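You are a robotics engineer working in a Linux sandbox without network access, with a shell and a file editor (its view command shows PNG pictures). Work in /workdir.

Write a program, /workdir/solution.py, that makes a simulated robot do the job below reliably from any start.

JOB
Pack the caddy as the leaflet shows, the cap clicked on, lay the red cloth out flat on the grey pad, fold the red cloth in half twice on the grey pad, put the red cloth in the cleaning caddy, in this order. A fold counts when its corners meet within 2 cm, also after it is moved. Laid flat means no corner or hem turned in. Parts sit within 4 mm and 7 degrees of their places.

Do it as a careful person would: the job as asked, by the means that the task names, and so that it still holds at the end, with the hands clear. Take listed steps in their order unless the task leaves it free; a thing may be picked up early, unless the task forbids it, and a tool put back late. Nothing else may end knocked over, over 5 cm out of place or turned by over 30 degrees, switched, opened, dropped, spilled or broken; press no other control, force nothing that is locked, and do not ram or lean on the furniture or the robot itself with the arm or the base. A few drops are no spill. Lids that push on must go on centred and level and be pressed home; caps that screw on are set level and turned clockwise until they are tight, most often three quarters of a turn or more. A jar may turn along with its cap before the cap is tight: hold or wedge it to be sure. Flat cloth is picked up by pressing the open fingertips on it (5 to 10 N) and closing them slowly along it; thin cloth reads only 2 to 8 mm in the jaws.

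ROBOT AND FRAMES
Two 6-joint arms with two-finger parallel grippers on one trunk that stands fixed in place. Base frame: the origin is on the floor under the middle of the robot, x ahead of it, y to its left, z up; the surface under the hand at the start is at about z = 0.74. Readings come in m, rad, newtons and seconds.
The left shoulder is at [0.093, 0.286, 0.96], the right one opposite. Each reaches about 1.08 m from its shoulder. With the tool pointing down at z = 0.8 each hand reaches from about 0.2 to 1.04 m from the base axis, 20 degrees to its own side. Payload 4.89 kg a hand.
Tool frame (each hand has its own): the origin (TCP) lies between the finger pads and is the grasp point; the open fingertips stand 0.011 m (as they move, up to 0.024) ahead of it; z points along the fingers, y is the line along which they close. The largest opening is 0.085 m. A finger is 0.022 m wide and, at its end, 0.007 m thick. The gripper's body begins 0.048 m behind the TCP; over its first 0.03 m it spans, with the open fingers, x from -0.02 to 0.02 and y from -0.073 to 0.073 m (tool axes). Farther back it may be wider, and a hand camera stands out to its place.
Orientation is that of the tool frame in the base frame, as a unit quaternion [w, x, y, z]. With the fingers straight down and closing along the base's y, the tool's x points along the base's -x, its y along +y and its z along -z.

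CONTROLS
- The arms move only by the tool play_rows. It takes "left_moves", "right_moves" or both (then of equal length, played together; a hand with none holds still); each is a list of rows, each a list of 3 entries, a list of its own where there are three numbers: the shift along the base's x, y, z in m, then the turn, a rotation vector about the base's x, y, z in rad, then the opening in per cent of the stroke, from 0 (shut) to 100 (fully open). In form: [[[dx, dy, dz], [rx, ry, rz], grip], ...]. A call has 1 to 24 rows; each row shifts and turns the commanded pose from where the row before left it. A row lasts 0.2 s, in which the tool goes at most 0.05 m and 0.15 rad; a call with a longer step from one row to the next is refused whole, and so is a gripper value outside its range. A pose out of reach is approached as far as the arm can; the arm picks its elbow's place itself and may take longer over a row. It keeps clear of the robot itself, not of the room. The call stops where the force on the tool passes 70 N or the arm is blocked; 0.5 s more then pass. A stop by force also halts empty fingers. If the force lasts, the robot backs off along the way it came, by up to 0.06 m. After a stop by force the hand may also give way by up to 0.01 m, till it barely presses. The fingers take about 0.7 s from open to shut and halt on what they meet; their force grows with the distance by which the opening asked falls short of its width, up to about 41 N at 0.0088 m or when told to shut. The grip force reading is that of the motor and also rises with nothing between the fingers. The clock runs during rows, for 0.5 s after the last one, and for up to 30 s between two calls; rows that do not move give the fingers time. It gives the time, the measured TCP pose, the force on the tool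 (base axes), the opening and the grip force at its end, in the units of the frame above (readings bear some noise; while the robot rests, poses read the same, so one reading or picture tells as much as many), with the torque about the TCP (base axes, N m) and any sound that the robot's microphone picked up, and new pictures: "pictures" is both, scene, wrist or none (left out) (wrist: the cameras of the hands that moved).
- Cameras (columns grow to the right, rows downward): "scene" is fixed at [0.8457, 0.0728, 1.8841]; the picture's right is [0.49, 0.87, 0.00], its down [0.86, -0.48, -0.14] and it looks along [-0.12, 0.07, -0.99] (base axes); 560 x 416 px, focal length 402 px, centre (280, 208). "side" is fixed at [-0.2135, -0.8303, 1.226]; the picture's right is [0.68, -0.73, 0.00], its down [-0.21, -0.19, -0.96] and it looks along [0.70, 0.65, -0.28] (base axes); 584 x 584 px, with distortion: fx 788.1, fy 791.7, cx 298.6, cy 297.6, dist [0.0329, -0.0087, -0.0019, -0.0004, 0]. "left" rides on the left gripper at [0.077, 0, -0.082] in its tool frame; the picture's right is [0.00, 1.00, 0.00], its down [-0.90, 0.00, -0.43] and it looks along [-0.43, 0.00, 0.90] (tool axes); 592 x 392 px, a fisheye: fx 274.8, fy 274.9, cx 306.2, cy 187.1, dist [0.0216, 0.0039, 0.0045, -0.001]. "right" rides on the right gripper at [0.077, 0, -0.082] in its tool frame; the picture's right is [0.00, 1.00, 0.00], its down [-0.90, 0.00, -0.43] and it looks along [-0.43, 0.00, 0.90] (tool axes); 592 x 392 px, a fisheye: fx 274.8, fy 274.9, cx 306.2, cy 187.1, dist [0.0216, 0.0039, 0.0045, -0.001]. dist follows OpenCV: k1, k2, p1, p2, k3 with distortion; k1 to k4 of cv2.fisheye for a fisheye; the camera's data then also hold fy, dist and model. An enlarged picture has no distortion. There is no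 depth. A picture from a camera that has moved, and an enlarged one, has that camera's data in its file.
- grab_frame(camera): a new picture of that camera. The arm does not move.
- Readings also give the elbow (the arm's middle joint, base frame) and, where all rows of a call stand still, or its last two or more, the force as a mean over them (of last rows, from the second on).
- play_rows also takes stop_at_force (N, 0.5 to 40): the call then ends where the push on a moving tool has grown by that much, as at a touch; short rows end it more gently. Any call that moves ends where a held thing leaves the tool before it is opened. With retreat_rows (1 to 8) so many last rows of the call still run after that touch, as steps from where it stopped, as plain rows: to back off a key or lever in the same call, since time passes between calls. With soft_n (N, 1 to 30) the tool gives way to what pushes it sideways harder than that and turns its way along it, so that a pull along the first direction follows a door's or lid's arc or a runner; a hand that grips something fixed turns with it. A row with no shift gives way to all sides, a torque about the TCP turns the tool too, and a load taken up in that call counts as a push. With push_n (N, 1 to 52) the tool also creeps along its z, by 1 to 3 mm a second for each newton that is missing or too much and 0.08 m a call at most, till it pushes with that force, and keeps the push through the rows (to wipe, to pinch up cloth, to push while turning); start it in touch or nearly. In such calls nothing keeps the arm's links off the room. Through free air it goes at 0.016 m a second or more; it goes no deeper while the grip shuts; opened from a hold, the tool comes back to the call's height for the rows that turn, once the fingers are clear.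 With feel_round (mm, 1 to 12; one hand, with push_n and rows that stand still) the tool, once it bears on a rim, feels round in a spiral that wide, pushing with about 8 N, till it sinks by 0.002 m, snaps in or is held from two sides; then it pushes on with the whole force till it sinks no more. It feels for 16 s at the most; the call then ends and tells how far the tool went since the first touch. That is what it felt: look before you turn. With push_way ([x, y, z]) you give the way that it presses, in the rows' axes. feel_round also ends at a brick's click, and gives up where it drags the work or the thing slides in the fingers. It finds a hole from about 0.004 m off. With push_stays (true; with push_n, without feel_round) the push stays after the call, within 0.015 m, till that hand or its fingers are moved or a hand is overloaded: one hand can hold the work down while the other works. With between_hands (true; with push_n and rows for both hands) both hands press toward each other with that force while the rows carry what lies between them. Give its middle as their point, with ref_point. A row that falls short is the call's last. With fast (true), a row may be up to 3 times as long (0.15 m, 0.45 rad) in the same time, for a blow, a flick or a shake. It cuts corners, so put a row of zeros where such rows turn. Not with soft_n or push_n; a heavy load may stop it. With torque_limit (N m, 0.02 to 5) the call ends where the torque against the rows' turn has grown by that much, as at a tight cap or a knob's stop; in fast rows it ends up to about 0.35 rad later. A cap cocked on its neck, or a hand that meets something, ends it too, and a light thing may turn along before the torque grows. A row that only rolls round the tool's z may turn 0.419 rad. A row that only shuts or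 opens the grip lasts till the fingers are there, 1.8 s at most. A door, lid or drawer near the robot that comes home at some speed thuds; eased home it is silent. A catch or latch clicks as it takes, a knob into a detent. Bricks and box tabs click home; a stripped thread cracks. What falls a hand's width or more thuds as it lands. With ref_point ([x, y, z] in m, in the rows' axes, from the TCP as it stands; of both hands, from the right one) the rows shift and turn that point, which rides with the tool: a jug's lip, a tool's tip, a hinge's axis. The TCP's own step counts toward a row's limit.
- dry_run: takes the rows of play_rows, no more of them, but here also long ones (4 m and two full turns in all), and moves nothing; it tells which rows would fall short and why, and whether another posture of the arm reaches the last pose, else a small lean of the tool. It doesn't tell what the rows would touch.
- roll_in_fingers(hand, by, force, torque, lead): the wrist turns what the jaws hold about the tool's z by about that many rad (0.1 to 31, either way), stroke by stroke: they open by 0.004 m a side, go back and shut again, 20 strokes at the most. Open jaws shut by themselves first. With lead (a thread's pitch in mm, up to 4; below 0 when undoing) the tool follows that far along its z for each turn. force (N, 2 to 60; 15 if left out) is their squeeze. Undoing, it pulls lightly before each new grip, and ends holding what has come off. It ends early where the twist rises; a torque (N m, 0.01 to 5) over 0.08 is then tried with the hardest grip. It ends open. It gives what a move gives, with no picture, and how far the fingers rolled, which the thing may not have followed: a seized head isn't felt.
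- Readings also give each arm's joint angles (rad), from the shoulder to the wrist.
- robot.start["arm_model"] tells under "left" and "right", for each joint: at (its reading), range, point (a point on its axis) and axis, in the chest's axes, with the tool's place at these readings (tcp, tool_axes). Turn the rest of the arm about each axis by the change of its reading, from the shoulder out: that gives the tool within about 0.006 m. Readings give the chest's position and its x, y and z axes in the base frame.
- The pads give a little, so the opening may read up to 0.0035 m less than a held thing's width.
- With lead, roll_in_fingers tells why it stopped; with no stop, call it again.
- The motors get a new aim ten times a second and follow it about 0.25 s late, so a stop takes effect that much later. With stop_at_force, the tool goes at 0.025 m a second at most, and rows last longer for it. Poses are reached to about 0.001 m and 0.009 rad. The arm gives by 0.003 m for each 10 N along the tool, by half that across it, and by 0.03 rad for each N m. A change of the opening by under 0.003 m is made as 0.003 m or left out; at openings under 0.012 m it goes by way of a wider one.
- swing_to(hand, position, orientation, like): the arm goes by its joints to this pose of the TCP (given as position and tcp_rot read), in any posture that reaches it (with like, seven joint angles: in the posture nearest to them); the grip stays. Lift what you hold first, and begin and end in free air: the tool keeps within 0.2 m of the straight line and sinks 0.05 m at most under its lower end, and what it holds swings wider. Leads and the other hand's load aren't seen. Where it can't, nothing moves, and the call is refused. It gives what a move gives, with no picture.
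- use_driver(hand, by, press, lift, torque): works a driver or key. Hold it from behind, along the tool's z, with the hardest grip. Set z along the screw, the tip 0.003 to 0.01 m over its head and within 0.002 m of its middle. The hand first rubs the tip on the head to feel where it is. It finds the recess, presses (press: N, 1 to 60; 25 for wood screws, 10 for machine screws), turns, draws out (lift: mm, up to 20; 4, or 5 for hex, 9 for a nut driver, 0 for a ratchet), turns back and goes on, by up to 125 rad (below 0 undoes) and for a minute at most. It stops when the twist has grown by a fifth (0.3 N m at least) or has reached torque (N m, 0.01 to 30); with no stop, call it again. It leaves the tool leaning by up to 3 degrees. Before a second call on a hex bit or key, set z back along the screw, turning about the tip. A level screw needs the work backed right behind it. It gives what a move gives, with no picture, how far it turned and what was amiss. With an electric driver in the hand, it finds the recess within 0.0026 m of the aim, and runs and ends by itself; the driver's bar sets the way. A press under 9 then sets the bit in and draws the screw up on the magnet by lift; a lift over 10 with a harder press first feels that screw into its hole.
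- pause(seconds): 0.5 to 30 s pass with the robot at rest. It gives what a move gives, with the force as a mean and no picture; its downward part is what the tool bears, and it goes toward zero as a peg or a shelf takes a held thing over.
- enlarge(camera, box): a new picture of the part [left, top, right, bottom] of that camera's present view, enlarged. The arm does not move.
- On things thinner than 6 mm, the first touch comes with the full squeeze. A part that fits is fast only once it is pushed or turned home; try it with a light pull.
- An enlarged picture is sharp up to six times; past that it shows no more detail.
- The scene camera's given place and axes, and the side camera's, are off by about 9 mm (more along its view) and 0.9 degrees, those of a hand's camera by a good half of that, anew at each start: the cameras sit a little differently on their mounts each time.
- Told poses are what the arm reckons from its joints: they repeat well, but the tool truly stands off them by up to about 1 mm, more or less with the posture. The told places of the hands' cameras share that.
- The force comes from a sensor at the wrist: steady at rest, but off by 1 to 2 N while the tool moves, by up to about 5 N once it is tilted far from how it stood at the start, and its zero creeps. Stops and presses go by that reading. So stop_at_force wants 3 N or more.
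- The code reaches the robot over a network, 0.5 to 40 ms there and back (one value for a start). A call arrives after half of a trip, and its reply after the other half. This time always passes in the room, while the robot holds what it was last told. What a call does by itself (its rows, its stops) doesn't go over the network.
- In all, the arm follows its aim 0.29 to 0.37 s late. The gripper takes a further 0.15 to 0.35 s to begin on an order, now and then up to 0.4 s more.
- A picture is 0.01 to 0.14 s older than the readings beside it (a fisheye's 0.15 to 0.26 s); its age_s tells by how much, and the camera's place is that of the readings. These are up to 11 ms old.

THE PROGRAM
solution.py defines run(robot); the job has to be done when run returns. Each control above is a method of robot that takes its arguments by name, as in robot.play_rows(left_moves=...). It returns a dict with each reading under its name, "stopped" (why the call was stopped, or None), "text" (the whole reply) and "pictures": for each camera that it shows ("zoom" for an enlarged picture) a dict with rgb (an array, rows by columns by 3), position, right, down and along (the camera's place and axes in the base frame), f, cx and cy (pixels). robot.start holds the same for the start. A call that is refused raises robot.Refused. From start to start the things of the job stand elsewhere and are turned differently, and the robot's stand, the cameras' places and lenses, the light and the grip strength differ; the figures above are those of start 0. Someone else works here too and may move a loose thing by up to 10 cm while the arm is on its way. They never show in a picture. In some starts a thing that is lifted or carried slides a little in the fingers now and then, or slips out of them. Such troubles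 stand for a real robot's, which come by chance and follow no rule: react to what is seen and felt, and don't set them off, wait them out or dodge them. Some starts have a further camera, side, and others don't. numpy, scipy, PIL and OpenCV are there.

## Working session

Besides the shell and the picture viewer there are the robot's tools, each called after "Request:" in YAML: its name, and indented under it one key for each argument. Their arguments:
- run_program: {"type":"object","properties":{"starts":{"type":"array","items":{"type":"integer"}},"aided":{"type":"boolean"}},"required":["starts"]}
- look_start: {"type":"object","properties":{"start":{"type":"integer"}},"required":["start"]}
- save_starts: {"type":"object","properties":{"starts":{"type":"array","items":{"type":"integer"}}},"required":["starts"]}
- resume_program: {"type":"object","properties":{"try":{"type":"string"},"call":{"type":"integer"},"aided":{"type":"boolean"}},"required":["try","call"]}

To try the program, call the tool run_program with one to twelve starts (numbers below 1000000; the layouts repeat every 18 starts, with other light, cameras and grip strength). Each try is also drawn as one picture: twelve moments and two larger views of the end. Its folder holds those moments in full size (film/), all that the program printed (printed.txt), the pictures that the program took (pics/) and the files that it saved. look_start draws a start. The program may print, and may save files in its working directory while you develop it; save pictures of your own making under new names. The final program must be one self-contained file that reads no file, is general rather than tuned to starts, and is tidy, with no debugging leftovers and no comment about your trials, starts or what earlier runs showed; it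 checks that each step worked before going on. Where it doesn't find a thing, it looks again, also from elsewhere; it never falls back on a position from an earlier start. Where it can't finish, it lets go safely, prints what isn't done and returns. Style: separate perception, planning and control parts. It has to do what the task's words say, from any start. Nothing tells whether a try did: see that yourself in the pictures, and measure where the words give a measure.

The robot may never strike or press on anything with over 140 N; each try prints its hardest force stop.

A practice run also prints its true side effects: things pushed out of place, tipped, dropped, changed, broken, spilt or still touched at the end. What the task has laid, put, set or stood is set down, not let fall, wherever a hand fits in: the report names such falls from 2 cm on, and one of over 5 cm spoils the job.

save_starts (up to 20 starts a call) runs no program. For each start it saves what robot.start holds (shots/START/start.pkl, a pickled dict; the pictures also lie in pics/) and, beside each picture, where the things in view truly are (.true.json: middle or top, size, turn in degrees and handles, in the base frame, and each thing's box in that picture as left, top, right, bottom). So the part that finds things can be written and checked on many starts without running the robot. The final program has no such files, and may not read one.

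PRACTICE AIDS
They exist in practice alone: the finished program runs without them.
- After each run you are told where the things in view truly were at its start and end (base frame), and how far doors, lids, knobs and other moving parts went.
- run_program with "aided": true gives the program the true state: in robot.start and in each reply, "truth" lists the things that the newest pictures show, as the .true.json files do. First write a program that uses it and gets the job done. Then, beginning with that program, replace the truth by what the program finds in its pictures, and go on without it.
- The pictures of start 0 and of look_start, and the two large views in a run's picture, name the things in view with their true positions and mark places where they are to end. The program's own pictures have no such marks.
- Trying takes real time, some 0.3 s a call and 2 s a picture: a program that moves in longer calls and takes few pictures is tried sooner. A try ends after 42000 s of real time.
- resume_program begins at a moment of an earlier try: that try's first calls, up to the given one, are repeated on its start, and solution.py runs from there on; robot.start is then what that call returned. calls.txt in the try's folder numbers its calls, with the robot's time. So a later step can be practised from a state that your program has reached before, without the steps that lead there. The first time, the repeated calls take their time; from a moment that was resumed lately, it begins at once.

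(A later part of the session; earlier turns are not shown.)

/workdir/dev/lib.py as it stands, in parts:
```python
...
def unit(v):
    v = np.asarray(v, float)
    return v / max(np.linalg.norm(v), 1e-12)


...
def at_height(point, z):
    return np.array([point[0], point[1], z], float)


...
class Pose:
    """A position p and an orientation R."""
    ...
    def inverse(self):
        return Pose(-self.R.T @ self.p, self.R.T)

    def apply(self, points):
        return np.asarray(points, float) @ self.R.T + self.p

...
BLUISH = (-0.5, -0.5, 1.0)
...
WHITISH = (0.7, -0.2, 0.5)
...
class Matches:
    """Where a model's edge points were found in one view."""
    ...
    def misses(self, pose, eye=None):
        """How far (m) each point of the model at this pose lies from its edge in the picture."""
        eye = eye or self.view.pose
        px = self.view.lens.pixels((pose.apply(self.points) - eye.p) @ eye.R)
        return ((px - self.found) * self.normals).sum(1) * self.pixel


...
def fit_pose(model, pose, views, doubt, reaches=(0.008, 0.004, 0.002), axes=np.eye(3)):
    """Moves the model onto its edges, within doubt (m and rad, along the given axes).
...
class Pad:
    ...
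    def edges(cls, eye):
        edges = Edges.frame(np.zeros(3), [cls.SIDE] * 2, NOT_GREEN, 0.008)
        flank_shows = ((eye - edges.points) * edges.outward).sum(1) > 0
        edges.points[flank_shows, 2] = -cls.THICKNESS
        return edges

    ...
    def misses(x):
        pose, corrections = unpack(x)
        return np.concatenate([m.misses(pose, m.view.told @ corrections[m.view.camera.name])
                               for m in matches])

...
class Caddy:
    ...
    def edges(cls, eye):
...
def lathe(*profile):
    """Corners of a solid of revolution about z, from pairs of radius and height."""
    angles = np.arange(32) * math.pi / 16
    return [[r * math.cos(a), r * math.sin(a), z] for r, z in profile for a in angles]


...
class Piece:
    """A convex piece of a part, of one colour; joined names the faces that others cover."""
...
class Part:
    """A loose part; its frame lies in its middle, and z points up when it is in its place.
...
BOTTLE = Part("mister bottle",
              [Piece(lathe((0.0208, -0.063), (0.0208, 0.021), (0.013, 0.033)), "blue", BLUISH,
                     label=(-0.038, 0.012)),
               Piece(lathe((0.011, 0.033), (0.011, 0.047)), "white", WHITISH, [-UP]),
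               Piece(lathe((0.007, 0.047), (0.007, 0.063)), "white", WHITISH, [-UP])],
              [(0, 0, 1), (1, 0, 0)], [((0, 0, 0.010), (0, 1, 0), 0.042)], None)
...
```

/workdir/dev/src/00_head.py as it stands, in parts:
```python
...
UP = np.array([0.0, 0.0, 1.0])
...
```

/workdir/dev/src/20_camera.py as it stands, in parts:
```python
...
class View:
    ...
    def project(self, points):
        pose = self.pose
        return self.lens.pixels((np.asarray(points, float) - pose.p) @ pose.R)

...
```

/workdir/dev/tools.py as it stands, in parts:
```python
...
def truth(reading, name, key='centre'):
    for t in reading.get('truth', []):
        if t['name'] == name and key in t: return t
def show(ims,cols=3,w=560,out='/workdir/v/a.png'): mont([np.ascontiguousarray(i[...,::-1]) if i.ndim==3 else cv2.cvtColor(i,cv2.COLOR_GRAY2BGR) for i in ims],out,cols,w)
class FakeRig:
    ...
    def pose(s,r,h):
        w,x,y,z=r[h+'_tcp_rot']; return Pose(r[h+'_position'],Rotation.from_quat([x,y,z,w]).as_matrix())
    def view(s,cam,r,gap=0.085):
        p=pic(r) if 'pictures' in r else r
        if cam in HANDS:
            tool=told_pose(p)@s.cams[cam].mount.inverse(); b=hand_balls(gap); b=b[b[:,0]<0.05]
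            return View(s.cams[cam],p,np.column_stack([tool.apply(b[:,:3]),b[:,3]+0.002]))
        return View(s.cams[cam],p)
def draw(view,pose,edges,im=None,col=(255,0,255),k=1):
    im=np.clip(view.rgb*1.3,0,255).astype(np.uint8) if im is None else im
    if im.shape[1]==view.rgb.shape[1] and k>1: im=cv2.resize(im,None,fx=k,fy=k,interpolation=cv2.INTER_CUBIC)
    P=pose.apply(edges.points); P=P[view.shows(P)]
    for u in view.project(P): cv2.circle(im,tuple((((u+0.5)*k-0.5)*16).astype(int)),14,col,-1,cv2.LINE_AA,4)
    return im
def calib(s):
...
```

```bash
cd /workdir; cat dev/src/35_parts.py dev/src/50_kin.py dev/src/70_ctl.py
```

```text
# ======================================================================================
# Perception: the loose parts
# ======================================================================================

def lathe(*profile):
    """Corners of a solid of revolution about z, from pairs of radius and height."""
    angles = np.arange(32) * math.pi / 16
    return [[r * math.cos(a), r * math.sin(a), z] for r, z in profile for a in angles]


def brick(x, y, z):
    return list(itertools.product(x, y, z))


class Piece:
    """A convex piece of a part, of one colour; joined names the faces that others cover."""

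    def __init__(self, corners, colour, tint=None, joined=(), label=(1.0, 1.0)):
        hull = ConvexHull(corners)
        self.corners, self.colour, self.tint, self.label = hull.points, colour, tint, label
        self.faces = hull.equations
        self.planes = np.unique(hull.equations.round(7), axis=0)
        self.bare = ~(self.faces[:, :3] @ np.reshape(joined, (-1, 3)).T > 0.999).any(1)
        self.face, slot = np.divmod(np.arange(3 * len(self.faces)), 3)
        self.neighbour = hull.neighbors[self.face, slot]
        self.apex, self.a, self.b = (hull.points[hull.simplices[self.face, (slot + k) % 3]]
                                     for k in range(3))

    def entry(self, eye, rays):
        """How far each ray runs from the eye to this piece; infinity where it misses."""
        height = self.planes[:, :3] @ eye + self.planes[:, 3]
        slope = rays @ self.planes[:, :3].T
        slope[np.abs(slope) < 1e-9] = 1e-9
        reach = -height / slope
        enters = np.where(slope < 0, reach, 0.0).max(1)
        return np.where(enters < np.where(slope > 0, reach, np.inf).min(1), enters, np.inf)

    def outline(self, eye):
        """Edges round the faces that show from the eye."""
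        shown = self.bare & (self.faces[:, :3] @ eye + self.faces[:, 3] > 0)
        rim = np.flatnonzero(shown[self.face] & ~shown[self.neighbour])
        lengths = np.linalg.norm(self.b[rim] - self.a[rim], axis=1)
        counts = np.ceil(lengths / 0.003).astype(int)
        share = np.concatenate([[]] + [(np.arange(n) + 0.5) / n for n in counts])[:, None]
        a, b, apex = (np.repeat(v[rim], counts, axis=0) for v in (self.a, self.b, self.apex))
        along = (b - a) / np.repeat(lengths, counts)[:, None]
        out = (a - apex) - along * ((a - apex) * along).sum(1, keepdims=True)
        points = a + share * (b - a)
        edges = Edges(points, along, out / np.linalg.norm(out, axis=1, keepdims=True), self.tint)
        return edges.only(~self.labelled(points))

    def labelled(self, points):
        return (points[:, 2] > self.label[0]) & (points[:, 2] < self.label[1])


class Part:
    """A loose part; its frame lies in its middle, and z points up when it is in its place.

    rests lists the part's axes that can point up as it lies or stands, the wanted one first;
    grips lists (point, closing axis, width) for the fingers."""

    def __init__(self, name, pieces, rests, grips, twins):
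        self.name, self.pieces, self.grips, self.twins = name, pieces, grips, twins
        self.round = twins is None
        self.corners = np.vstack([p.corners for p in pieces])
        self.size = np.ptp(self.corners, axis=0)
        self.rests = [turn(unit(np.cross(up, UP) + [1e-9, 0, 0]) * math.acos(up[2])) for up in rests]
        self.key = pieces[0].colour
        grid = np.stack(np.meshgrid(*[np.linspace(-s / 2 + 0.006, s / 2 - 0.006, max(2, int(s / 0.011)))
                                      for s in self.size]), -1).reshape(-1, 3)
        depth = np.max([-(grid @ p.planes[:, :3].T + p.planes[:, 3]).max(1) for p in pieces], axis=0)
        self.balls = np.column_stack([grid, np.full(len(grid), 0.007)])[depth > -0.003]

    def resting(self, R, point, level):
        """The pose in which the part, turned by R, rests on this level over the point."""
        return Pose(at_height(point, level - (self.corners @ R[2]).min()), R)

    def lowest(self, pose):
        return pose.p[2] + (self.corners @ pose.R[2]).min()

    def balls_at(self, pose):
        return np.column_stack([pose.apply(self.balls[:, :3]), self.balls[:, 3]])

    def first_hits(self, eye, rays):
        """The piece that each ray meets first (-1 for none), and how far away."""
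        reach = np.array([p.entry(eye, rays) for p in self.pieces])
        return np.where(np.isfinite(reach.min(0)), reach.argmin(0), -1), reach.min(0)

    def edges(self, eye):
        edges = Edges()
        for piece in self.pieces:
            if piece.tint is None:
                continue
            outline = piece.outline(eye)
            if not len(outline.points):
                continue
            away = outline.points - eye
            distance = np.linalg.norm(away, axis=1)
            rays = away / distance[:, None]
            _, reach = self.first_hits(eye, rays)
            aside = np.cross(rays, outline.along)
            aside *= (np.sign((aside * outline.outward).sum(1))
                      / (np.linalg.norm(aside, axis=1) + 1e-9))[:, None]
            behind, _ = self.first_hits(eye, away + 0.0015 * aside)
            alike = np.array([p.colour == piece.colour for p in self.pieces] + [False])[behind]
            edges += outline.only((reach > distance - 0.001) & ~alike)
        return edges


BOTTLE = Part("mister bottle",
              [Piece(lathe((0.0208, -0.063), (0.0208, 0.021), (0.013, 0.033)), "blue", BLUISH,
                     label=(-0.038, 0.012)),
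               Piece(lathe((0.011, 0.033), (0.011, 0.047)), "white", WHITISH, [-UP]),
               Piece(lathe((0.007, 0.047), (0.007, 0.063)), "white", WHITISH, [-UP])],
              [(0, 0, 1), (1, 0, 0)], [((0, 0, 0.010), (0, 1, 0), 0.042)], None)
CAP = Part("mister cap", [Piece(lathe((0.0145, -0.016), (0.0145, 0.016)), "white", WHITISH)],
           [(0, 0, 1), (1, 0, 0)], [((0, 0, 0.002), (0, 1, 0), 0.029)], None)
ERASER = Part("felt eraser",
              [Piece(brick((-0.0082, 0.0082), (-0.0225, 0.0225), (-0.0425, 0.0425)), "yellow",
                     YELLOWISH, [(1, 0, 0), (-1, 0, 0)])]
              + [Piece(brick((s * 0.0082, s * 0.0123), (-0.0225, 0.0225), (-0.0425, 0.0425)), "dark")
                 for s in (1, -1)],
              [(0, 0, 1), (0, 1, 0), (1, 0, 0)],
              [((0, 0, s * 0.024), axis, width) for s in (1, -1)
               for axis, width in (((1, 0, 0), 0.025), ((0, 1, 0), 0.045))],
              [np.diag(d) for d in ((1, 1, 1), (-1, -1, 1), (1, -1, -1), (-1, 1, -1))])
BRUSH = Part("dusting brush",
             [Piece(brick((-0.008, 0.008), (-0.008, 0.008), (-0.0675, 0.0095)), "red", REDDISH, [UP]),
              Piece(brick((-0.0175, 0.0175), (-0.008, 0.008), (0.0095, 0.029)), "grey"),
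              Piece(brick((-0.018, 0.018), (-0.007, 0.007), (0.029, 0.0675)), "wood", WOODEN, [-UP])],
             [(0, 1, 0), (1, 0, 0)],
             [((0, 0, 0.018), (1, 0, 0), 0.035), ((0, 0, 0.018), (0, 1, 0), 0.016)],
             [np.diag(d) for d in ((1, 1, 1), (-1, -1, 1))])
PARTS = (BOTTLE, CAP, ERASER, BRUSH)


class Patch:
    """A sparse grid of a view's pixels round a point, against which poses of a part are scored."""

    def __init__(self, view, point, radius, count=44):
        half = radius / view.pixel_size(point)
        steps = np.linspace(-half, half, count)
        grid = np.round(view.project(point) + np.stack(np.meshgrid(steps, steps), -1)).astype(int)
        self.shape, self.view = grid.shape[:2], view
        self.pixels = np.clip(grid.reshape(-1, 2), 0, view.lens.size - 1)
        self.rays = view.rays(self.pixels)
        self.seen = view.shows(view.pose.p + self.rays * np.linalg.norm(point - view.pose.p))

    def mask(self, colour):
        return getattr(self.view.colours, colour)[self.pixels[:, 1], self.pixels[:, 0]] & self.seen

    def paint(self, part, pose):
        """For each pixel, the piece of the part that should show there; -1 for none, -2 for a label."""
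        eye, rays = pose.inverse().apply(self.view.pose.p), self.rays @ pose.R
        pieces, reach = part.first_hits(eye, rays)
        first = np.flatnonzero(pieces == 0)
        pieces[first[part.pieces[0].labelled(eye + rays[first] * reach[first, None])]] = -2
        return pieces

    def likeness(self, part, pose):
        """0 to 1: how well the colours bear out the part at this pose."""
        pieces = self.paint(part, pose)
        shown = (pieces >= 0) & self.seen
        key = self.mask(part.key)
        if ((pieces == 0) & self.seen).sum() < 4:
            return 0.0
        near = ndimage.binary_dilation((pieces != -1).reshape(self.shape), iterations=4).ravel()
        stray = (key & near & (pieces == -1)).sum()
        right = sum((self.mask("grey" if p.colour in ("white", "dark") else p.colour)
                     & (pieces == i)).sum() for i, p in enumerate(part.pieces))
        own = (key & (pieces == 0)).sum() / (((pieces == 0) & self.seen).sum() + stray)
        return 0.5 * own + 0.5 * right / (shown.sum() + stray)


def colour_blobs(view, colour, level, least, bridge):
    """Middles (pixels) of the patches of one colour that lie over the work area, largest first."""
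    pixel = view.pixel_size(view.on_level(view.lens.size / 2.0, level))
    mask = getattr(view.colours, colour).astype(np.uint8)
    mask = cv2.morphologyEx(mask, cv2.MORPH_OPEN, np.ones((max(2, int(least / pixel)),) * 2))
    labels, count = ndimage.label(cv2.dilate(mask, np.ones((1 + int(bridge / pixel),) * 2)))
    blobs = []
    for index, window in enumerate(ndimage.find_objects(labels), 1):
        rows, columns = np.nonzero((labels[window] == index) & (mask[window] > 0))
        middle = np.array([columns.mean() + window[1].start, rows.mean() + window[0].start])
        point = view.on_level(middle, level)
        area = len(rows) * view.pixel_size(point) ** 2
        if (1.2e-4 < area < 8e-3 and view.shows([point])[0]
                and (np.abs(point - WORK_AREA[0])[:2] < np.array(WORK_AREA[1]) * (0.39, 0.5)).all()):
            blobs.append((area, middle))
    return [middle for _, middle in sorted(blobs, key=lambda b: -b[0])]


RESTING_DOUBT = [0.01, 0.01, 0.0008, 0.002, 0.002, 0.3]


def spot_part(part, view, level_at, allowed=lambda point: True):
    """The resting pose of the part that fits the view best, and its likeness (0 to 1)."""
    least, bridge = {"white": (0.015, 0.0), "red": (0.009, 0.0), "blue": (0.004, 0.05),
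                     "yellow": (0.003, 0.004)}[part.key]
    best = (None, 0.0)
    for middle in colour_blobs(view, part.key, TABLE_HEIGHT + 0.02, least, bridge)[:8]:
        if not allowed(view.on_level(middle, TABLE_HEIGHT + 0.02)):
            continue
        guesses = []
        for number, rest in enumerate(part.rests):
            anchor = view.on_level(middle, part.resting(rest, UP, TABLE_HEIGHT).p[2])
            level = level_at(anchor)
            patch = Patch(view, anchor, part.size.max() * (0.9 if part is BRUSH else 0.75) + 0.01, 36)
            half_turn = part is ERASER or part is CAP
            yaws = [0.0] if part.round and not number else np.arange(0, 6.28 / (1 + half_turn), 0.3927)
            for yaw in yaws:
                pose = part.resting(turn(UP * yaw) @ rest, anchor, level)
                drawn = patch.pixels[patch.paint(part, pose) == 0]
                if len(drawn):
                    pose = pose.shifted(view.on_level(middle, pose.p[2])
                                        - view.on_level(drawn.mean(0), pose.p[2]))
                    guesses.append((patch.likeness(part, pose) - 0.04 * number, number, pose))
        for likeness, number, pose in sorted(guesses, key=lambda g: -g[0])[:3]:
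            if likeness > 0.3:
                pose, share = fit_pose(part, pose, [view], RESTING_DOUBT, (0.01, 0.005, 0.0025))
                score = 0.6 * part_likeness(part, pose, view) + 0.4 * share - 0.04 * number
                best = max(best, (pose, score), key=lambda b: b[1])
        if best[1] > 0.8:
            break
    return best


def part_likeness(part, pose, view):
    return Patch(view, pose.p, 0.6 * part.size.max() + 0.012).likeness(part, pose)
# ======================================================================================
# Planning: what the arms reach and what they would touch
# ======================================================================================

def finger_reach(gap):
    """How far the fingertips stand ahead of the TCP at this opening."""
    return 0.024 - 0.013 * (min(gap, STROKE) / STROKE) ** 2.4


def hand_balls(gap):
    """Balls (x, y, z, radius) that fill the gripper and its camera, in tool axes."""
    tip, side = finger_reach(gap), gap / 2
    balls = [(0.0, 0.0, z, 0.041) for z in (-0.095, -0.13, -0.17, -0.21, -0.25)]
    balls += [(0.084, 0.0, -0.095, 0.024), (0.055, 0.0, -0.11, 0.014), (-0.04, 0.0, -0.085, 0.02),
              (0.0, 0.0, -0.068, 0.022)]
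    for y in (1, -1):
        for x in (0.006, -0.006):
            balls += [(x, y * (side + 0.004), tip - back, 0.005) for back in (0.005, 0.014)]
        balls += [(0.0, y * (side + 0.007), tip - 0.03, 0.012),
                  (0.0, y * (side + 0.014), tip - 0.05, 0.017),
                  (0.0, y * (0.034 + side * 0.5), -0.055, 0.02),
                  (0.0, y * 0.048, -0.08, 0.022)]
    return np.array(balls)


def ball_gap(a, b):
    """The least free distance between two sets of balls."""
    if not len(a) or not len(b):
        return 1.0
    return float((cdist(a[:, :3], b[:, :3]) - a[:, 3:] - b[:, 3]).min())


class ArmModel:
    """Closed-form posture of one arm for a tool pose, with the elbow up."""

    def __init__(self, model, chest):
        point, axis = np.array(model["point"]), np.array(model["axis"])
        across = unit(axis[1])
        in_plane = np.eye(3) - np.outer(across, across)
        self.base = chest + point[0]
        self.offset = (point[5] - point[0]) @ across
        self.upper = np.linalg.norm(in_plane @ (point[3] - point[1]))
        self.fore = np.linalg.norm(in_plane @ (point[4] - point[3]))
        self.link = abs((point[6] - point[5]) @ unit(axis[5]))
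        self.hand = abs((np.array(model["tcp"]) - point[5]) @ unit(axis[6]))
        self.roll_limit = model["range"][6][1]

    def wrist(self, pose):
        """The wrist's place, its link's direction, the axis across the arm, the forearm's end."""
        ax, ay, az = pose.R[:, 2]
        wrist = pose.p - self.hand * pose.R[:, 2] - self.base
        radius = max(math.hypot(wrist[0], wrist[1]), abs(self.offset) + 1e-3)
        swing = bearing(wrist) - math.asin(self.offset / radius)
        cx, cy = -math.sin(swing), math.cos(swing)
        link = np.array([-az * cy, az * cx, ax * cy - ay * cx])
        across = np.array([cx, cy, 0.0])
        return wrist, link, across, wrist - self.link * unit(link) - self.offset * across

    def posture(self, pose):
        """Spare length of the arm (m), roll of the wrist, its bend off the singular pose."""
        _, link, _, joint = self.wrist(pose)
        roll = math.atan2(link @ pose.R[:, 1], -link @ pose.R[:, 0])
        return self.upper + self.fore - np.linalg.norm(joint), roll, np.linalg.norm(link)

    def roll(self, pose):
        return self.posture(pose)[1]

    def reaches(self, pose, spare=0.012):
        left, roll, bend = self.posture(pose)
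        return spare < left < 0.55 and abs(roll) < self.roll_limit - 0.05 and bend > 0.35

    def follows(self, path, spare=0.012):
        """Whether the arm goes through these close poses without unwinding its wrist."""
        return (all(self.reaches(pose, spare) for pose in path)
                and np.abs(np.diff([0.0] + [self.roll(pose) for pose in path])[1:]).max(initial=0) < 2)

    def balls(self, pose, gap):
        """Balls that fill the hand, the wrist and the arm."""
        wrist, link, across, joint = self.wrist(pose)
        link = unit(link)
        span = min(np.linalg.norm(joint), self.upper + self.fore - 1e-6)
        along = (span ** 2 + self.upper ** 2 - self.fore ** 2) / (2 * span)
        elbow = unit(joint) * along + np.cross(unit(joint), across) * math.sqrt(
            max(self.upper ** 2 - along ** 2, 0.0))
        inward = self.offset * across
        bend = wrist - self.link * link
        links = ((wrist, bend - 0.02 * link, 0.042, 4), (bend, joint - 0.15 * inward, 0.042, 5),
                 (joint, elbow, 0.045, 9), (elbow, elbow + inward * 1.1, 0.062, 4),
                 (elbow + inward, inward, 0.06, 7))
        parts = [np.column_stack([np.linspace(a, b, n) + self.base, np.full(n, r)])
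                 for a, b, r, n in links]
        hand = hand_balls(gap)
        return np.vstack([np.column_stack([pose.apply(hand[:, :3]), hand[:, 3]])] + parts)

    def outward(self, point):
        """The heading in which the hand points when the arm stretches to this point."""
        away = np.asarray(point)[:2] - self.base[:2]
        return bearing(away) - 0.5 * math.asin(self.offset / np.linalg.norm(away))

    def easy_pose(self, point, yaw=None, least=0.0, spare=0.02):
        """The most upright pose at this point that the arm reaches."""
        yaw = self.outward(point) if yaw is None else yaw
        for lean in np.arange(least, 1.45, 0.03):
            pose = Pose(point, tool_axes(yaw, lean))
            if self.reaches(pose, spare):
                return pose
        return None
# ======================================================================================
# Control: the robot's motions and senses
# ======================================================================================

ROW_SHIFT, ROW_TURN, ROWS_PER_CALL = 0.045, 0.14, 24


class Rig:
    """Keeps the newest readings and turns poses into rows."""

    def __init__(self, robot):
        self.robot = robot
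        self.reading = robot.start
        chest = np.array(robot.start["chest position"])
        self.arms = {h: ArmModel(robot.start["arm_model"][h], chest) for h in HANDS}
        self.asked = {h: self.gap(h) for h in HANDS}
        self.corrections = {}

    def pose(self, hand):
        w, x, y, z = self.reading[hand + "_tcp_rot"]
        return Pose(self.reading[hand + "_position"], Rotation.from_quat([x, y, z, w]).as_matrix())

    def gap(self, hand):
        return self.reading[hand + "_finger_gap"]

    def force(self, hand):
        return np.array(self.reading[hand + "_wrist_force"])

    def play(self, paths, gaps=None, **options):
        """Plays one row for each pose of the hands' paths; returns why it stopped, or None."""
        count = len(next(iter(paths.values())))
        gaps = {h: np.broadcast_to((gaps or {}).get(h, self.asked[h]), count) for h in paths}
        last = {h: self.pose(h) for h in paths}
        for hand, path in paths.items():
            if not all(self.arms[hand].reaches(pose, 0.002) for pose in path):
                raise Trouble("the %s hand cannot reach along its path" % hand)
        for first in range(0, count, ROWS_PER_CALL):
            moves = {}
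            for hand, path in paths.items():
                rows = []
                for i in range(first, min(first + ROWS_PER_CALL, count)):
                    self.asked[hand] = float(np.clip(gaps[hand][i], 0.0, STROKE))
                    rows.append([(path[i].p - last[hand].p).tolist(),
                                 turn_between(last[hand].R, path[i].R).tolist(),
                                 100.0 * self.asked[hand] / STROKE])
                    last[hand] = path[i]
                moves[hand + "_moves"] = rows
            self.reading = self.robot.play_rows(**moves, **options)
            if self.reading["stopped"]:
                return self.reading["stopped"]
        return None

    def move(self, goals, gaps=None, step=ROW_SHIFT, **options):
        """Moves the hands together along straight lines through their lists of poses."""
        goals = {h: [self.pose(h)] + (g if isinstance(g, list) else [g]) for h, g in goals.items()}
        paths = {h: [] for h in goals}
        for leg in range(1, len(next(iter(goals.values())))):
            count = 1
            for poses in goals.values():
                a, b = poses[leg - 1], poses[leg]
                count = max(count, math.ceil(np.linalg.norm(b.p - a.p) / step),
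                            math.ceil(np.linalg.norm(turn_between(a.R, b.R)) / ROW_TURN))
            for hand, poses in goals.items():
                paths[hand] += [poses[leg - 1].toward(poses[leg], (i + 1) / count)
                                for i in range(count)]
        return self.play(paths, gaps, **options)

    def grip(self, gaps, rows=1, **options):
        """Takes the fingers to these openings, in so many rows."""
        return self.play({h: [self.pose(h)] * rows for h in gaps},
                         {h: np.linspace(self.asked[h], g, rows + 1)[1:] for h, g in gaps.items()},
                         **options)

    def rest(self, seconds=0.5):
        self.reading = self.robot.pause(seconds=seconds)

    def look(self, camera):
        picture = self.robot.grab_frame(camera=camera)["pictures"][camera]
        return View(picture, self.corrections.get(camera))

    def zoom(self, camera, box):
        picture = self.robot.enlarge(camera=camera, box=[int(v) for v in box])["pictures"]["zoom"]
        return View(picture, self.corrections.get(camera))
```

```bash
cd /workdir; cat dev/dbg.py dev/x_cloth.py dev/e6.py dev/tools.py dev/t_parts.py dev/build.py dev/mont.py
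```

```text
import pickle, time
np.set_printoptions(precision=4, suppress=True, linewidth=150)
def log(*a):
    with open('log.txt', 'a') as f: print(*a, file=f)
def truth(reading, name, key='centre'):
    for t in reading.get('truth', []):
        if t['name'] == name and key in t: return t
def keep(name, obj): pickle.dump(obj, open(name + '.pkl', 'wb'))
def state(rig, h, tag=''):
    r = rig.reading
    log(tag, h, 't', r['time_s'], 'p', rig.pose(h).p, 'gap', rig.gap(h), 'gf', r[h + '_grip_force'], 'F', rig.force(h), 'stop', (r['stopped'] or '')[:60], [l[:150] for l in r['text'].split('\n') if not l.startswith(('left_', 'right_', 'chest', 'time_s', 'left joints', 'right joints', 'stopped'))] or '')
def cloth_truth(rig, tag=''):
    r = rig.robot.grab_frame(camera='scene')
    t = truth(r, 'red cloth')
    if t: log(tag, 'cloth', t['own_corners'], 'open', t['lies_open'], 'top', t['top_z'])
    else: log(tag, 'cloth not seen')
    return t
def zoom_at(rig, cam, p, size):
    v = View(rig.robot.start['pictures'][cam]) if cam in ('scene', 'side') else rig.look(cam)
    c = v.project(p); half = size / 2 / np.linalg.norm(np.array(p) - v.pose.p) * v.f[0]
    H, W = v.rgb.shape[:2]
    return rig.zoom(cam, [max(c[0] - half, 0), max(c[1] - half, 0), min(c[0] + half, W), min(c[1] + half, H)])
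def pinch_pose(rig, h, p, axis, gap):
    """p on the surface; axis = closing direction angle"""
    arm = rig.arms[h]; best = None
    for lean in np.arange(0, 0.6, 0.03):
        for yaw in (axis + math.pi / 2, axis - math.pi / 2):
            for sg in (1, -1):
                R = tool_axes(yaw, sg * lean)
                tip = R @ np.array([0.008 * sg * min(lean / 0.2, 1), 0, finger_reach(gap)])
                pose = Pose(p - tip, R)
                if arm.reaches(pose, 0.015) and arm.reaches(pose.raised(0.06), 0.008):
                    c = abs(arm.posture(pose)[1])
                    if best is None or c < best[0]: best = (c, pose)
        if best: return best[1]
def pinch(rig, jobs, gap=0.03, press=7, rows=3):
    poses = {h: pinch_pose(rig, h, np.array(p), a, gap) for h, (p, a) in jobs.items()}
    rig.move({h: [q.raised(0.06), q.raised(0.006)] for h, q in poses.items()}, {h: gap for h in poses})
    rig.grip({h: gap for h in poses}, rows=4, push_n=press)
    for h in poses: state(rig, h, 'press')
    rig.grip({h: 0.0 for h in poses}, rows=rows, push_n=press)
    rig.move({h: rig.pose(h).raised(0.03) for h in poses}, step=0.015)
    for h in poses: state(rig, h, 'pinched')
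def go(rig, pts, step=0.035, yaws=None, **kw):
    return rig.move({h: [rig.arms[h].easy_pose(np.array(p), (yaws or {}).get(h)) for p in ps] for h, ps in pts.items()}, step=step, **kw)
def save_view(name, v):
    keep(name, dict(rgb=v.rgb, f=v.f[0], fy=v.f[1], cx=v.centre[0] + PIXEL_MIDDLE, cy=v.centre[1] + PIXEL_MIDDLE, position=v.told.p, right=v.told.R[:, 0], down=v.told.R[:, 1], along=v.told.R[:, 2], dist=v.dist, model='fisheye' if v.fisheye else ''))
def scene_shot(rig, p, size=0.55, tag=''):
    v = View(rig.robot.start['pictures']['scene'])
    c = v.project(p); half = size / 2 / np.linalg.norm(np.array(p) - v.pose.p) * v.f[0]
    r = rig.robot.enlarge(camera='scene', box=[int(max(c[0] - half * 1.34, 0)), int(max(c[1] - half, 0)), int(min(c[0] + half * 1.34, 560)), int(min(c[1] + half, 416))])
    t = truth(r, 'red cloth') or truth(rig.robot.grab_frame(camera='scene'), 'red cloth')
    if t: log(tag, 'cloth', t['own_corners'], 'open', t['lies_open'], 'top', t['top_z'])
    return t
S=(('left',1),('right',-1))
def resume_rig(robot):
    rig=Rig(robot)
    for h in HANDS:
        if rig.gap(h)<0.012: rig.asked[h]=0.0
    r=robot.grab_frame(camera='scene')
    robot.start['pictures']=dict(robot.start.get('pictures',{}),scene=r['pictures']['scene'])
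    robot.start['truth']=r.get('truth',[])
    return rig
def aim(rig,h,p,size):
    """zoom the hand camera on p without a first picture"""
    q=rig.pose(h); c=q.apply([0.077,0,-0.082]); Rc=q.R@np.array([[0,-0.9027,-0.4302],[1,0,0],[0,-0.4302,0.9027]])
    v=View(dict(rgb=None,f=274.8,cx=306.2,cy=187.1,model='fisheye',dist=[0.0216,0.0039,0.0045,-0.001],position=c,right=Rc[:,0],down=Rc[:,1],along=Rc[:,2]))
    u=v.project(p); half=size/2/np.linalg.norm(np.array(p)-c)*275
    return rig.zoom(h,[max(u[0]-half,0),max(u[1]-half,0),min(u[0]+half,592),min(u[1]+half,392)])
def look_pose(target, dist, yaw, lean):
    R = tool_axes(yaw, lean)
    along = R @ np.array([-0.4302, 0, 0.9027])
    return Pose(np.array(target) - dist * along - R @ np.array([0.077, 0, -0.082]), R)
def run(robot):
    t0=time.time()
    rig=Rig(robot); D={'start':robot.start}
    pad=np.array(truth(robot.start,'grey pad','top')['top']); px,py,pz=pad
    park={h:Pose([0.45,s*0.5,1.05],tool_axes()) for h,s in S}
    rig.move(park); rig.rest()
    D['scene']=robot.grab_frame(camera='scene')
    v=View(D['scene']['pictures']['scene'])
    for name,p,size in (('pad',pad,0.5),('parts',pad+[0.1,0.35,0.03],0.5),('caddy',pad+[0,-0.31,0.02],0.42)):
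        c=v.project(p); half=size/2/np.linalg.norm(p-v.pose.p)*v.f[0]
        D['scene_'+name]=robot.enlarge(camera='scene',box=[int(max(c[0]-half*1.34,0)),int(max(c[1]-half,0)),int(min(c[0]+half*1.34,560)),int(min(c[1]+half,416))])
    for h,s in S:
        o=rig.arms[h].outward(pad)
        for k,(yaw,lean,dist,off) in enumerate(((0,-0.1,0.40,0),(1.5,-0.2,0.38,0),(-1.5,-0.2,0.38,0),(0,0.45,0.36,0.03),(s*2.6,-0.5,0.38,-0.05))):
            q=look_pose(pad+[off,0,0],dist,o+yaw,lean)
            ok=rig.arms[h].reaches(q); log(h,k,q.p,rig.arms[h].posture(q),ok)
            if not ok: continue
            try:
                if k in (2,4): rig.move({h:Pose([0.6,py+s*0.1,1.03],tool_axes(o,0))})
                rig.move({h:q}); rig.rest()
            except Trouble as e: log(e); continue
            state(rig,h)
            D[h+str(k)]=robot.grab_frame(camera=h)
            if k==0: D[h+'z']=robot.enlarge(camera=h,box=[150,30,460,340])
        rig.move({h:Pose([0.6,py+s*0.1,1.03],tool_axes(o,0))})
        if h=='right':
            c=pad+[0.09,-0.31,0.038]
            for k,(yaw,lean,dist) in enumerate(((0,-0.2,0.25),(1.5,-0.1,0.25),(-1.5,-0.1,0.25),(0,0.3,0.25))):
                q=look_pose(c,dist,yaw,lean)
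                try: rig.move({h:[Pose([0.75,c[1],0.97],tool_axes()),q]}); rig.rest()
                except Trouble as e: log(e); continue
                D['cad'+str(k)]=robot.enlarge(camera=h,box=[166,47,446,327])
                D['cadraw'+str(k)]=robot.grab_frame(camera=h)
            rig.move({h:Pose([0.75,c[1],0.97],tool_axes())})
        else:
            for n in ('mister bottle','felt eraser','mister cap','dusting brush'):
                c=np.array(truth(robot.start,n)['centre'])
                for k,(yaw,lean) in enumerate(((0.5,0.15),(-0.7,0.25))):
                    q=look_pose(c,0.28,yaw,lean)
                    try: rig.move({h:q}); rig.rest()
                    except Trouble as e: log(e); continue
                    D[n+str(k)]=robot.enlarge(camera=h,box=[226,107,386,267])
        rig.move({h:park[h]})
    keep('D',D)
    log(time.time()-t0)
import sys,pickle,json,glob; sys.path.insert(0,'/workdir/dev')
from lib import *
from mont import mont
np.set_printoptions(precision=4, suppress=True, linewidth=150)
def loadpic(p):
    p=p[:-4] if p.endswith('.png') else p
    d=json.load(open(p+'.json')); d['rgb']=cv2.imread(p+'.png')[...,::-1].copy(); return d
def pic(r): return next(iter(r['pictures'].values()))
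def DD(s): return pickle.load(open(f'/workdir/runs/008_start{s}/D.pkl','rb'))
def truth(reading, name, key='centre'):
    for t in reading.get('truth', []):
        if t['name'] == name and key in t: return t
def show(ims,cols=3,w=560,out='/workdir/v/a.png'): mont([np.ascontiguousarray(i[...,::-1]) if i.ndim==3 else cv2.cvtColor(i,cv2.COLOR_GRAY2BGR) for i in ims],out,cols,w)
class FakeRig:
    def __init__(s,start):
        s.arms={h:ArmModel(start['arm_model'][h],np.array(start['chest position'])) for h in HANDS}
        s.cams={n:Camera(n,p,s.pose(start,n) if n in HANDS else None) for n,p in start['pictures'].items()}
    def pose(s,r,h):
        w,x,y,z=r[h+'_tcp_rot']; return Pose(r[h+'_position'],Rotation.from_quat([x,y,z,w]).as_matrix())
    def view(s,cam,r,gap=0.085):
        p=pic(r) if 'pictures' in r else r
        if cam in HANDS:
            tool=told_pose(p)@s.cams[cam].mount.inverse(); b=hand_balls(gap); b=b[b[:,0]<0.05]
            return View(s.cams[cam],p,np.column_stack([tool.apply(b[:,:3]),b[:,3]+0.002]))
        return View(s.cams[cam],p)
def draw(view,pose,edges,im=None,col=(255,0,255),k=1):
    im=np.clip(view.rgb*1.3,0,255).astype(np.uint8) if im is None else im
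    if im.shape[1]==view.rgb.shape[1] and k>1: im=cv2.resize(im,None,fx=k,fy=k,interpolation=cv2.INTER_CUBIC)
    P=pose.apply(edges.points); P=P[view.shows(P)]
    for u in view.project(P): cv2.circle(im,tuple((((u+0.5)*k-0.5)*16).astype(int)),14,col,-1,cv2.LINE_AA,4)
    return im
def calib(s):
    D=DD(s); R=FakeRig(D['start'])
    views=[R.view(h,D[h+k]) for h in HANDS for k in '01234' if h+k in D]
    pad=Pad.spot(R.view('right',D['right3']))
    p,sh=calibrate(pad,views,0.05)
    sc=R.view('scene',D['scene']); aim_camera(sc,Pad.spot(sc).p,p.p)
    p,sh2=calibrate(p,[R.view('scene',D['scene_pad'])],1e-5)
    return D,R,p,sh+sh2,views,pad
from tools import *
import time
ims=[]
for s in (1,5,11,18,22,35):
    D,R,pad,sh,views,p0=calib(s); T=D['start']
    print(s,(pad.p-truth(T,'grey pad','top')['top'])*1000,np.round(sh,2))
    sc=R.view('scene',D['scene']); cad=Caddy.spot(sc,pad.p[2]-0.004); c0=np.array(truth(T,'cleaning caddy','top')['top'])+[0.031,0,-0.006]
    c2,q=Caddy.refine(cad,[R.view('right',D['cad0'])],0.01) if 'cad0' in D else (cad,0)
    lf=spot_leaflet(sc,pad)
    print('  caddy',(cad.p-c0)*1000,(c2.p-c0)*1000,round(q,2),round(bearing(c2.R[:,0]),3),'leaflet',(lf.pose@Pose([-0.05,0,-0.16])).p,lf.half[1].round(2))
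    v=R.view('scene',D['scene_parts']); im=None
    for part in PARTS:
        t0=time.time(); pose,sc_=spot_part(part,v,lambda p:pad.p[2]-0.004); dt=time.time()-t0
        t=truth(T,part.name); out=f'  {part.name:14s} {sc_:.2f} {dt:.1f}s {(pose.p-t["centre"])*1000 if pose else None} up {pose.R[2].round(1) if pose else None}'
        if pose: im=draw(v,pose,part.edges(pose.inverse().apply(v.pose.p)),im)
        for k in '01':
            if part.name+k in D:
                w=R.view('left',D[part.name+k]); p2,s2=spot_part(part,w,lambda p:pad.p[2]-0.004)
                out+=f' | {s2:.2f} {((p2.p-t["centre"])*1000).round(1) if p2 else None}'
                if s==18 and k=='0' and p2: ims.append(draw(w,p2,part.edges(p2.inverse().apply(w.pose.p))))
        print(out)
    if s in (18,35) and im is not None: ims.append(im)
show(ims,3,560)
import glob,sys,os
D=os.path.dirname(os.path.abspath(__file__))
def source(): return "\n\n".join(open(f).read().rstrip()+"\n" for f in sorted(glob.glob(D+'/src/*.py')))
if __name__=='__main__':
    s=source()
    open(D+'/lib.py','w').write(s)
    for extra in sys.argv[1:]:
        s+="\n\n"+open(extra).read()
    compile(s,'solution.py','exec')
    open(D+'/../solution.py','w').write(s)
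    print(len(s.splitlines()),'lines')
import sys,cv2,numpy as np,glob
def mont(files,out,cols=3,w=560):
    ims=[]
    for f in files:
        im=cv2.imread(f) if isinstance(f,str) else f
        h=int(im.shape[0]*w/im.shape[1]); im=cv2.resize(im,(w,h),interpolation=cv2.INTER_AREA if w<im.shape[1] else cv2.INTER_CUBIC)
        if isinstance(f,str): cv2.putText(im,f.split('/')[-1][:-4],(3,14),0,0.5,(0,255,255),1)
        ims.append(im)
    rows=[]
    for i in range(0,len(ims),cols):
        r=ims[i:i+cols]; H=max(x.shape[0] for x in r)
        r=[np.pad(x,((0,H-x.shape[0]),(0,0),(0,0))) for x in r]
        while len(r)<cols: r.append(np.zeros((H,w,3),np.uint8))
        rows.append(np.hstack(r))
    cv2.imwrite(out,np.vstack(rows))
if __name__=='__main__':
    mont(sys.argv[4:],sys.argv[1],int(sys.argv[2]),int(sys.argv[3]))
```

View /workdir/start0/pics/000_scene.png

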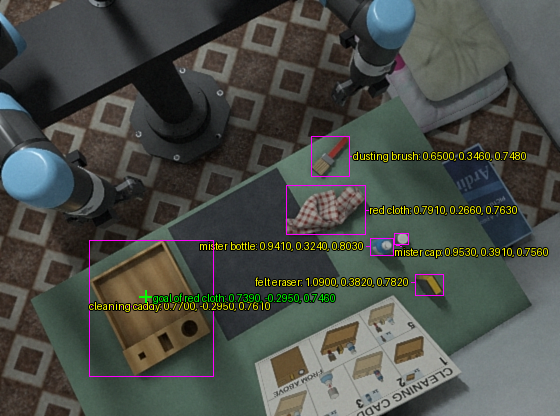

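View /workdir/start0/pics/000_side.png

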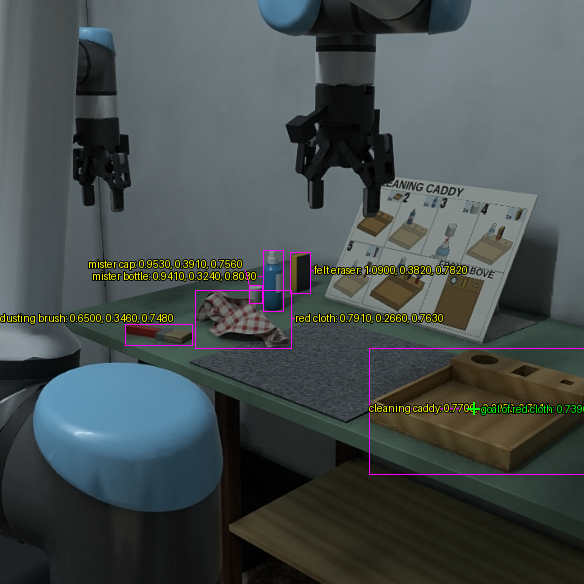

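```bash
cd /workdir/dev; cat > t_bot.py <<'E'
from tools import *
ims=[]
for s in (1,18,22):
    D,R,pad,sh,views,p0=calib(s); T=D['start']
    t=truth(T,'mister bottle'); pose=Pose(t['centre'])
    print(t)
    for k in '01':
        if 'mister bottle'+k not in D: continue
        w=R.view('left',D['mister bottle'+k])
        # rectify onto the vertical plane through the axis, facing the camera
        d=unit(at_height(w.pose.p-pose.p,0)); side=np.cross(UP,d)
        im=draw(w,pose,BOTTLE.edges(pose.inverse().apply(w.pose.p)),k=2)
        c=w.project(pose.p)*2; c=c.astype(int)
        im=np.pad(im,((400,400),(400,400),(0,0)))[c[1]+400-380:c[1]+400+380,c[0]+400-260:c[0]+400+260]
        ims.append(im)
show(ims,3,520)
E
python3 t_bot.py
```

```text
{'name': 'mister bottle', 'centre': [0.873, 0.126, 0.803], 'size': [0.042, 0.042, 0.126], 'yaw': -28.0, 'tilt': 0, 'foot_top_z': [0.74, 0.866]}
{'name': 'mister bottle', 'centre': [0.941, 0.324, 0.803], 'size': [0.042, 0.042, 0.126], 'yaw': 94.0, 'tilt': 0, 'foot_top_z': [0.74, 0.866]}
{'name': 'mister bottle', 'centre': [0.999, 0.258, 0.803], 'size': [0.042, 0.042, 0.126], 'yaw': 115.0, 'tilt': 0, 'foot_top_z': [0.74, 0.866]}
```

View /workdir/v/a.png

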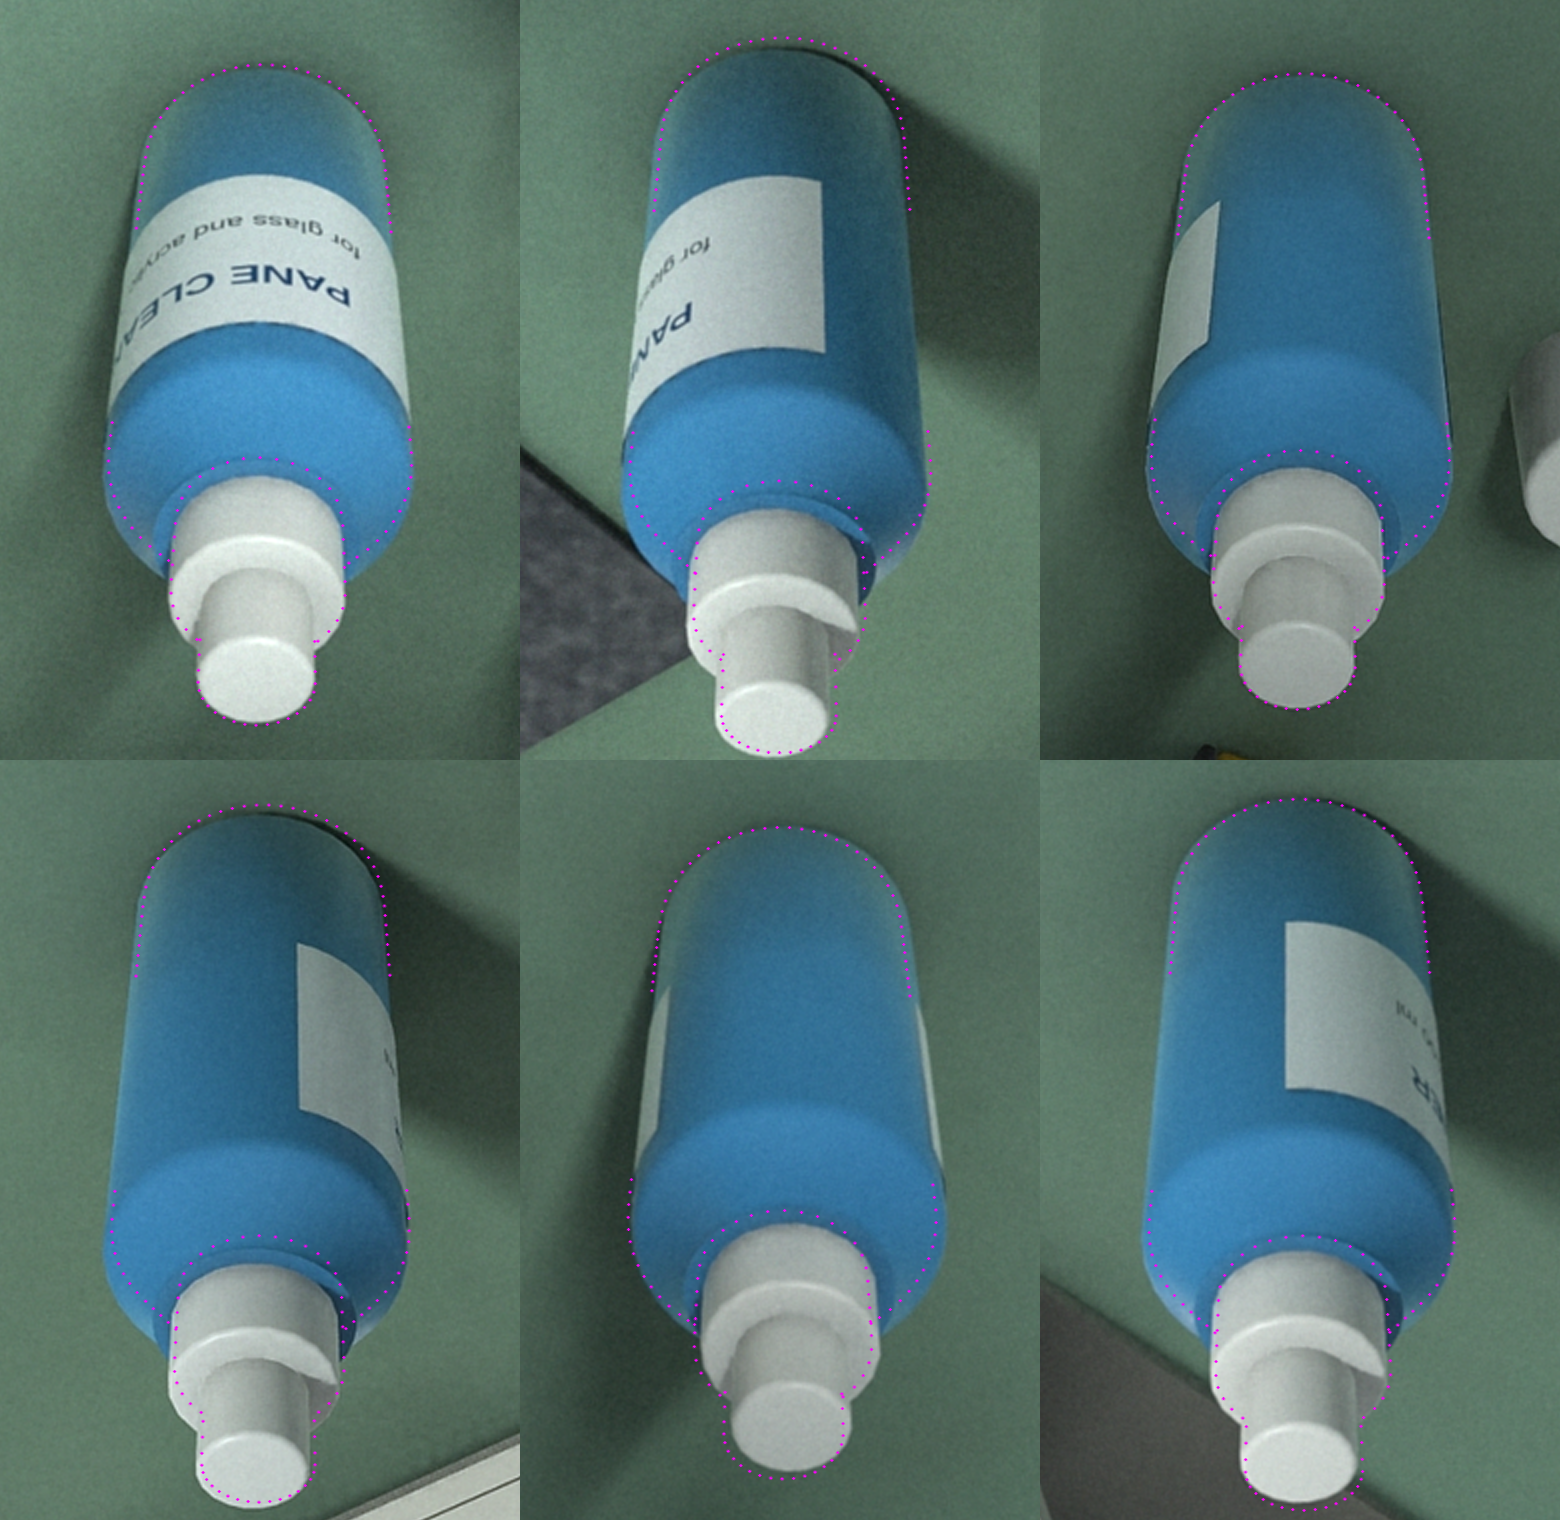

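```bash
cd /workdir/dev; cat > t_bot.py <<'E'
from tools import *
import os
V=[]
for s in (1,5,11,18,22,35):
    D,R,pad,sh,views,p0=calib(s); T=D['start']
    t=truth(T,'mister bottle')
    for k in '01':
        if 'mister bottle'+k in D: V.append([R.view('left',D['mister bottle'+k]),Pose(t['centre']),np.array(t['centre'])])
def model(x):
    rb,z0,rm,zm,rn,zn,zc0,zc1,rc,rh=x/1000
    return Part('b',[Piece(lathe((rb,-0.063),(rb,z0),(rm,zm),(rn,zn)),'blue',BLUISH,[UP],label=(-0.033,0.018)),
        Piece(lathe((0.013,zn),(0.013,zc0)),'blue',None),
        Piece(lathe((rc,zc0),(rc,zc1)),'white',WHITISH,[-UP]),Piece(lathe((rh,zc1),(rh,0.063)),'white',WHITISH,[-UP])],[(0,0,1),(1,0,0)],[],None)
x=np.array([21,23,18.5,29,13,34,37,48,11,7.])
def cost(x):
    m=model(x); tot=0
    for v,pose,_ in V:
        M=Matches(v,pose,m.edges(pose.inverse().apply(v.pose.p)),0.002)
        r=M.misses(pose)/0.0005
        tot+=((r**2/(1+r**2)).sum()+(M.tried-len(r)))/M.tried
    return tot/len(V)
for it in range(3):
    m=model(x); E=[]
    for e in V:
        e[1],sh=fit_pose(m,Pose(e[2]),[e[0]],[0.003,0.003,0.0008,0.002,0.002,0],(0.004,0.002)); E.append(np.append((e[1].p-e[2])*1000,sh))
    print(np.array(E).round(2).T)
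    c=cost(x)
    for st in (0.8,0.4):
      for i in range(len(x)):
        for sg in (1,-1):
            while True:
                y=x.copy(); y[i]+=sg*st*(0.4 if i in (0,8,9) else 1); cy=cost(y)
                if cy<c: x,c=y,cy
                else: break
    print(x,c)
ims=[]; m=model(x)
for w,pose,_ in V[:8:2]+V[-2:]:
    im=draw(w,pose,m.edges(pose.inverse().apply(w.pose.p)),k=2)
    c=w.project(pose.p)*2; c=c.astype(int)
    ims.append(np.pad(im,((400,400),(400,400),(0,0)))[c[1]+400-380:c[1]+400+380,c[0]+400-200:c[0]+400+200])
show(ims,6,280)
E
time python3 t_bot.py
```

```text
[[ 0.69  1.01  0.8   1.33 -0.64 -0.45  0.23  0.85 -0.58 -0.4  -0.13 -0.21]
 [ 0.09 -1.98  0.26 -1.19 -0.65 -1.56 -0.04 -1.62  0.76 -0.39  0.26 -0.44]
 [-0.5  -0.5  -0.24 -0.33 -0.32 -0.55  0.03 -0.05 -0.51 -0.61 -0.61 -0.82]
 [ 0.96  0.93  0.97  0.93  0.95  0.9   0.96  0.95  0.96  0.92  0.98  0.84]]
[21.   24.2  17.7  29.8  13.8  34.4  36.6  48.8  11.    6.68] 0.15998114259715276
[[ 0.79  1.08  0.9   1.41 -0.47 -0.33  0.31  0.92 -0.48 -0.27 -0.01 -0.1 ]
 [ 0.13 -2.03  0.34 -1.25 -0.57 -1.66  0.01 -1.69  0.83 -0.5   0.32 -0.5 ]
 [-0.55 -0.46 -0.24 -0.26 -0.44 -0.7   0.05 -0.   -0.58 -0.7  -0.68 -0.75]
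 [ 0.99  0.95  0.99  0.94  0.95  0.95  0.98  0.96  0.94  0.96  0.99  0.9 ]]
[21.   24.2  17.7  29.8  13.   35.6  36.6  48.8  11.    6.68] 0.154195017386452
[[ 0.79  1.08  0.9   1.42 -0.48 -0.33  0.31  0.92 -0.47 -0.27 -0.01 -0.09]
 [ 0.13 -2.03  0.34 -1.25 -0.57 -1.66  0.01 -1.69  0.83 -0.5   0.32 -0.5 ]
 [-0.55 -0.46 -0.24 -0.27 -0.43 -0.7   0.05 -0.   -0.59 -0.7  -0.68 -0.75]
 [ 0.99  0.95  0.99  0.96  0.96  0.95  0.98  0.96  0.97  0.96  0.99  0.9 ]]
[21.   24.2  17.7  29.8  13.   35.6  36.6  48.8  11.    6.68] 0.1541699154648369
real	0m14.201s
user	0m14.047s
sys	0m0.332s
```

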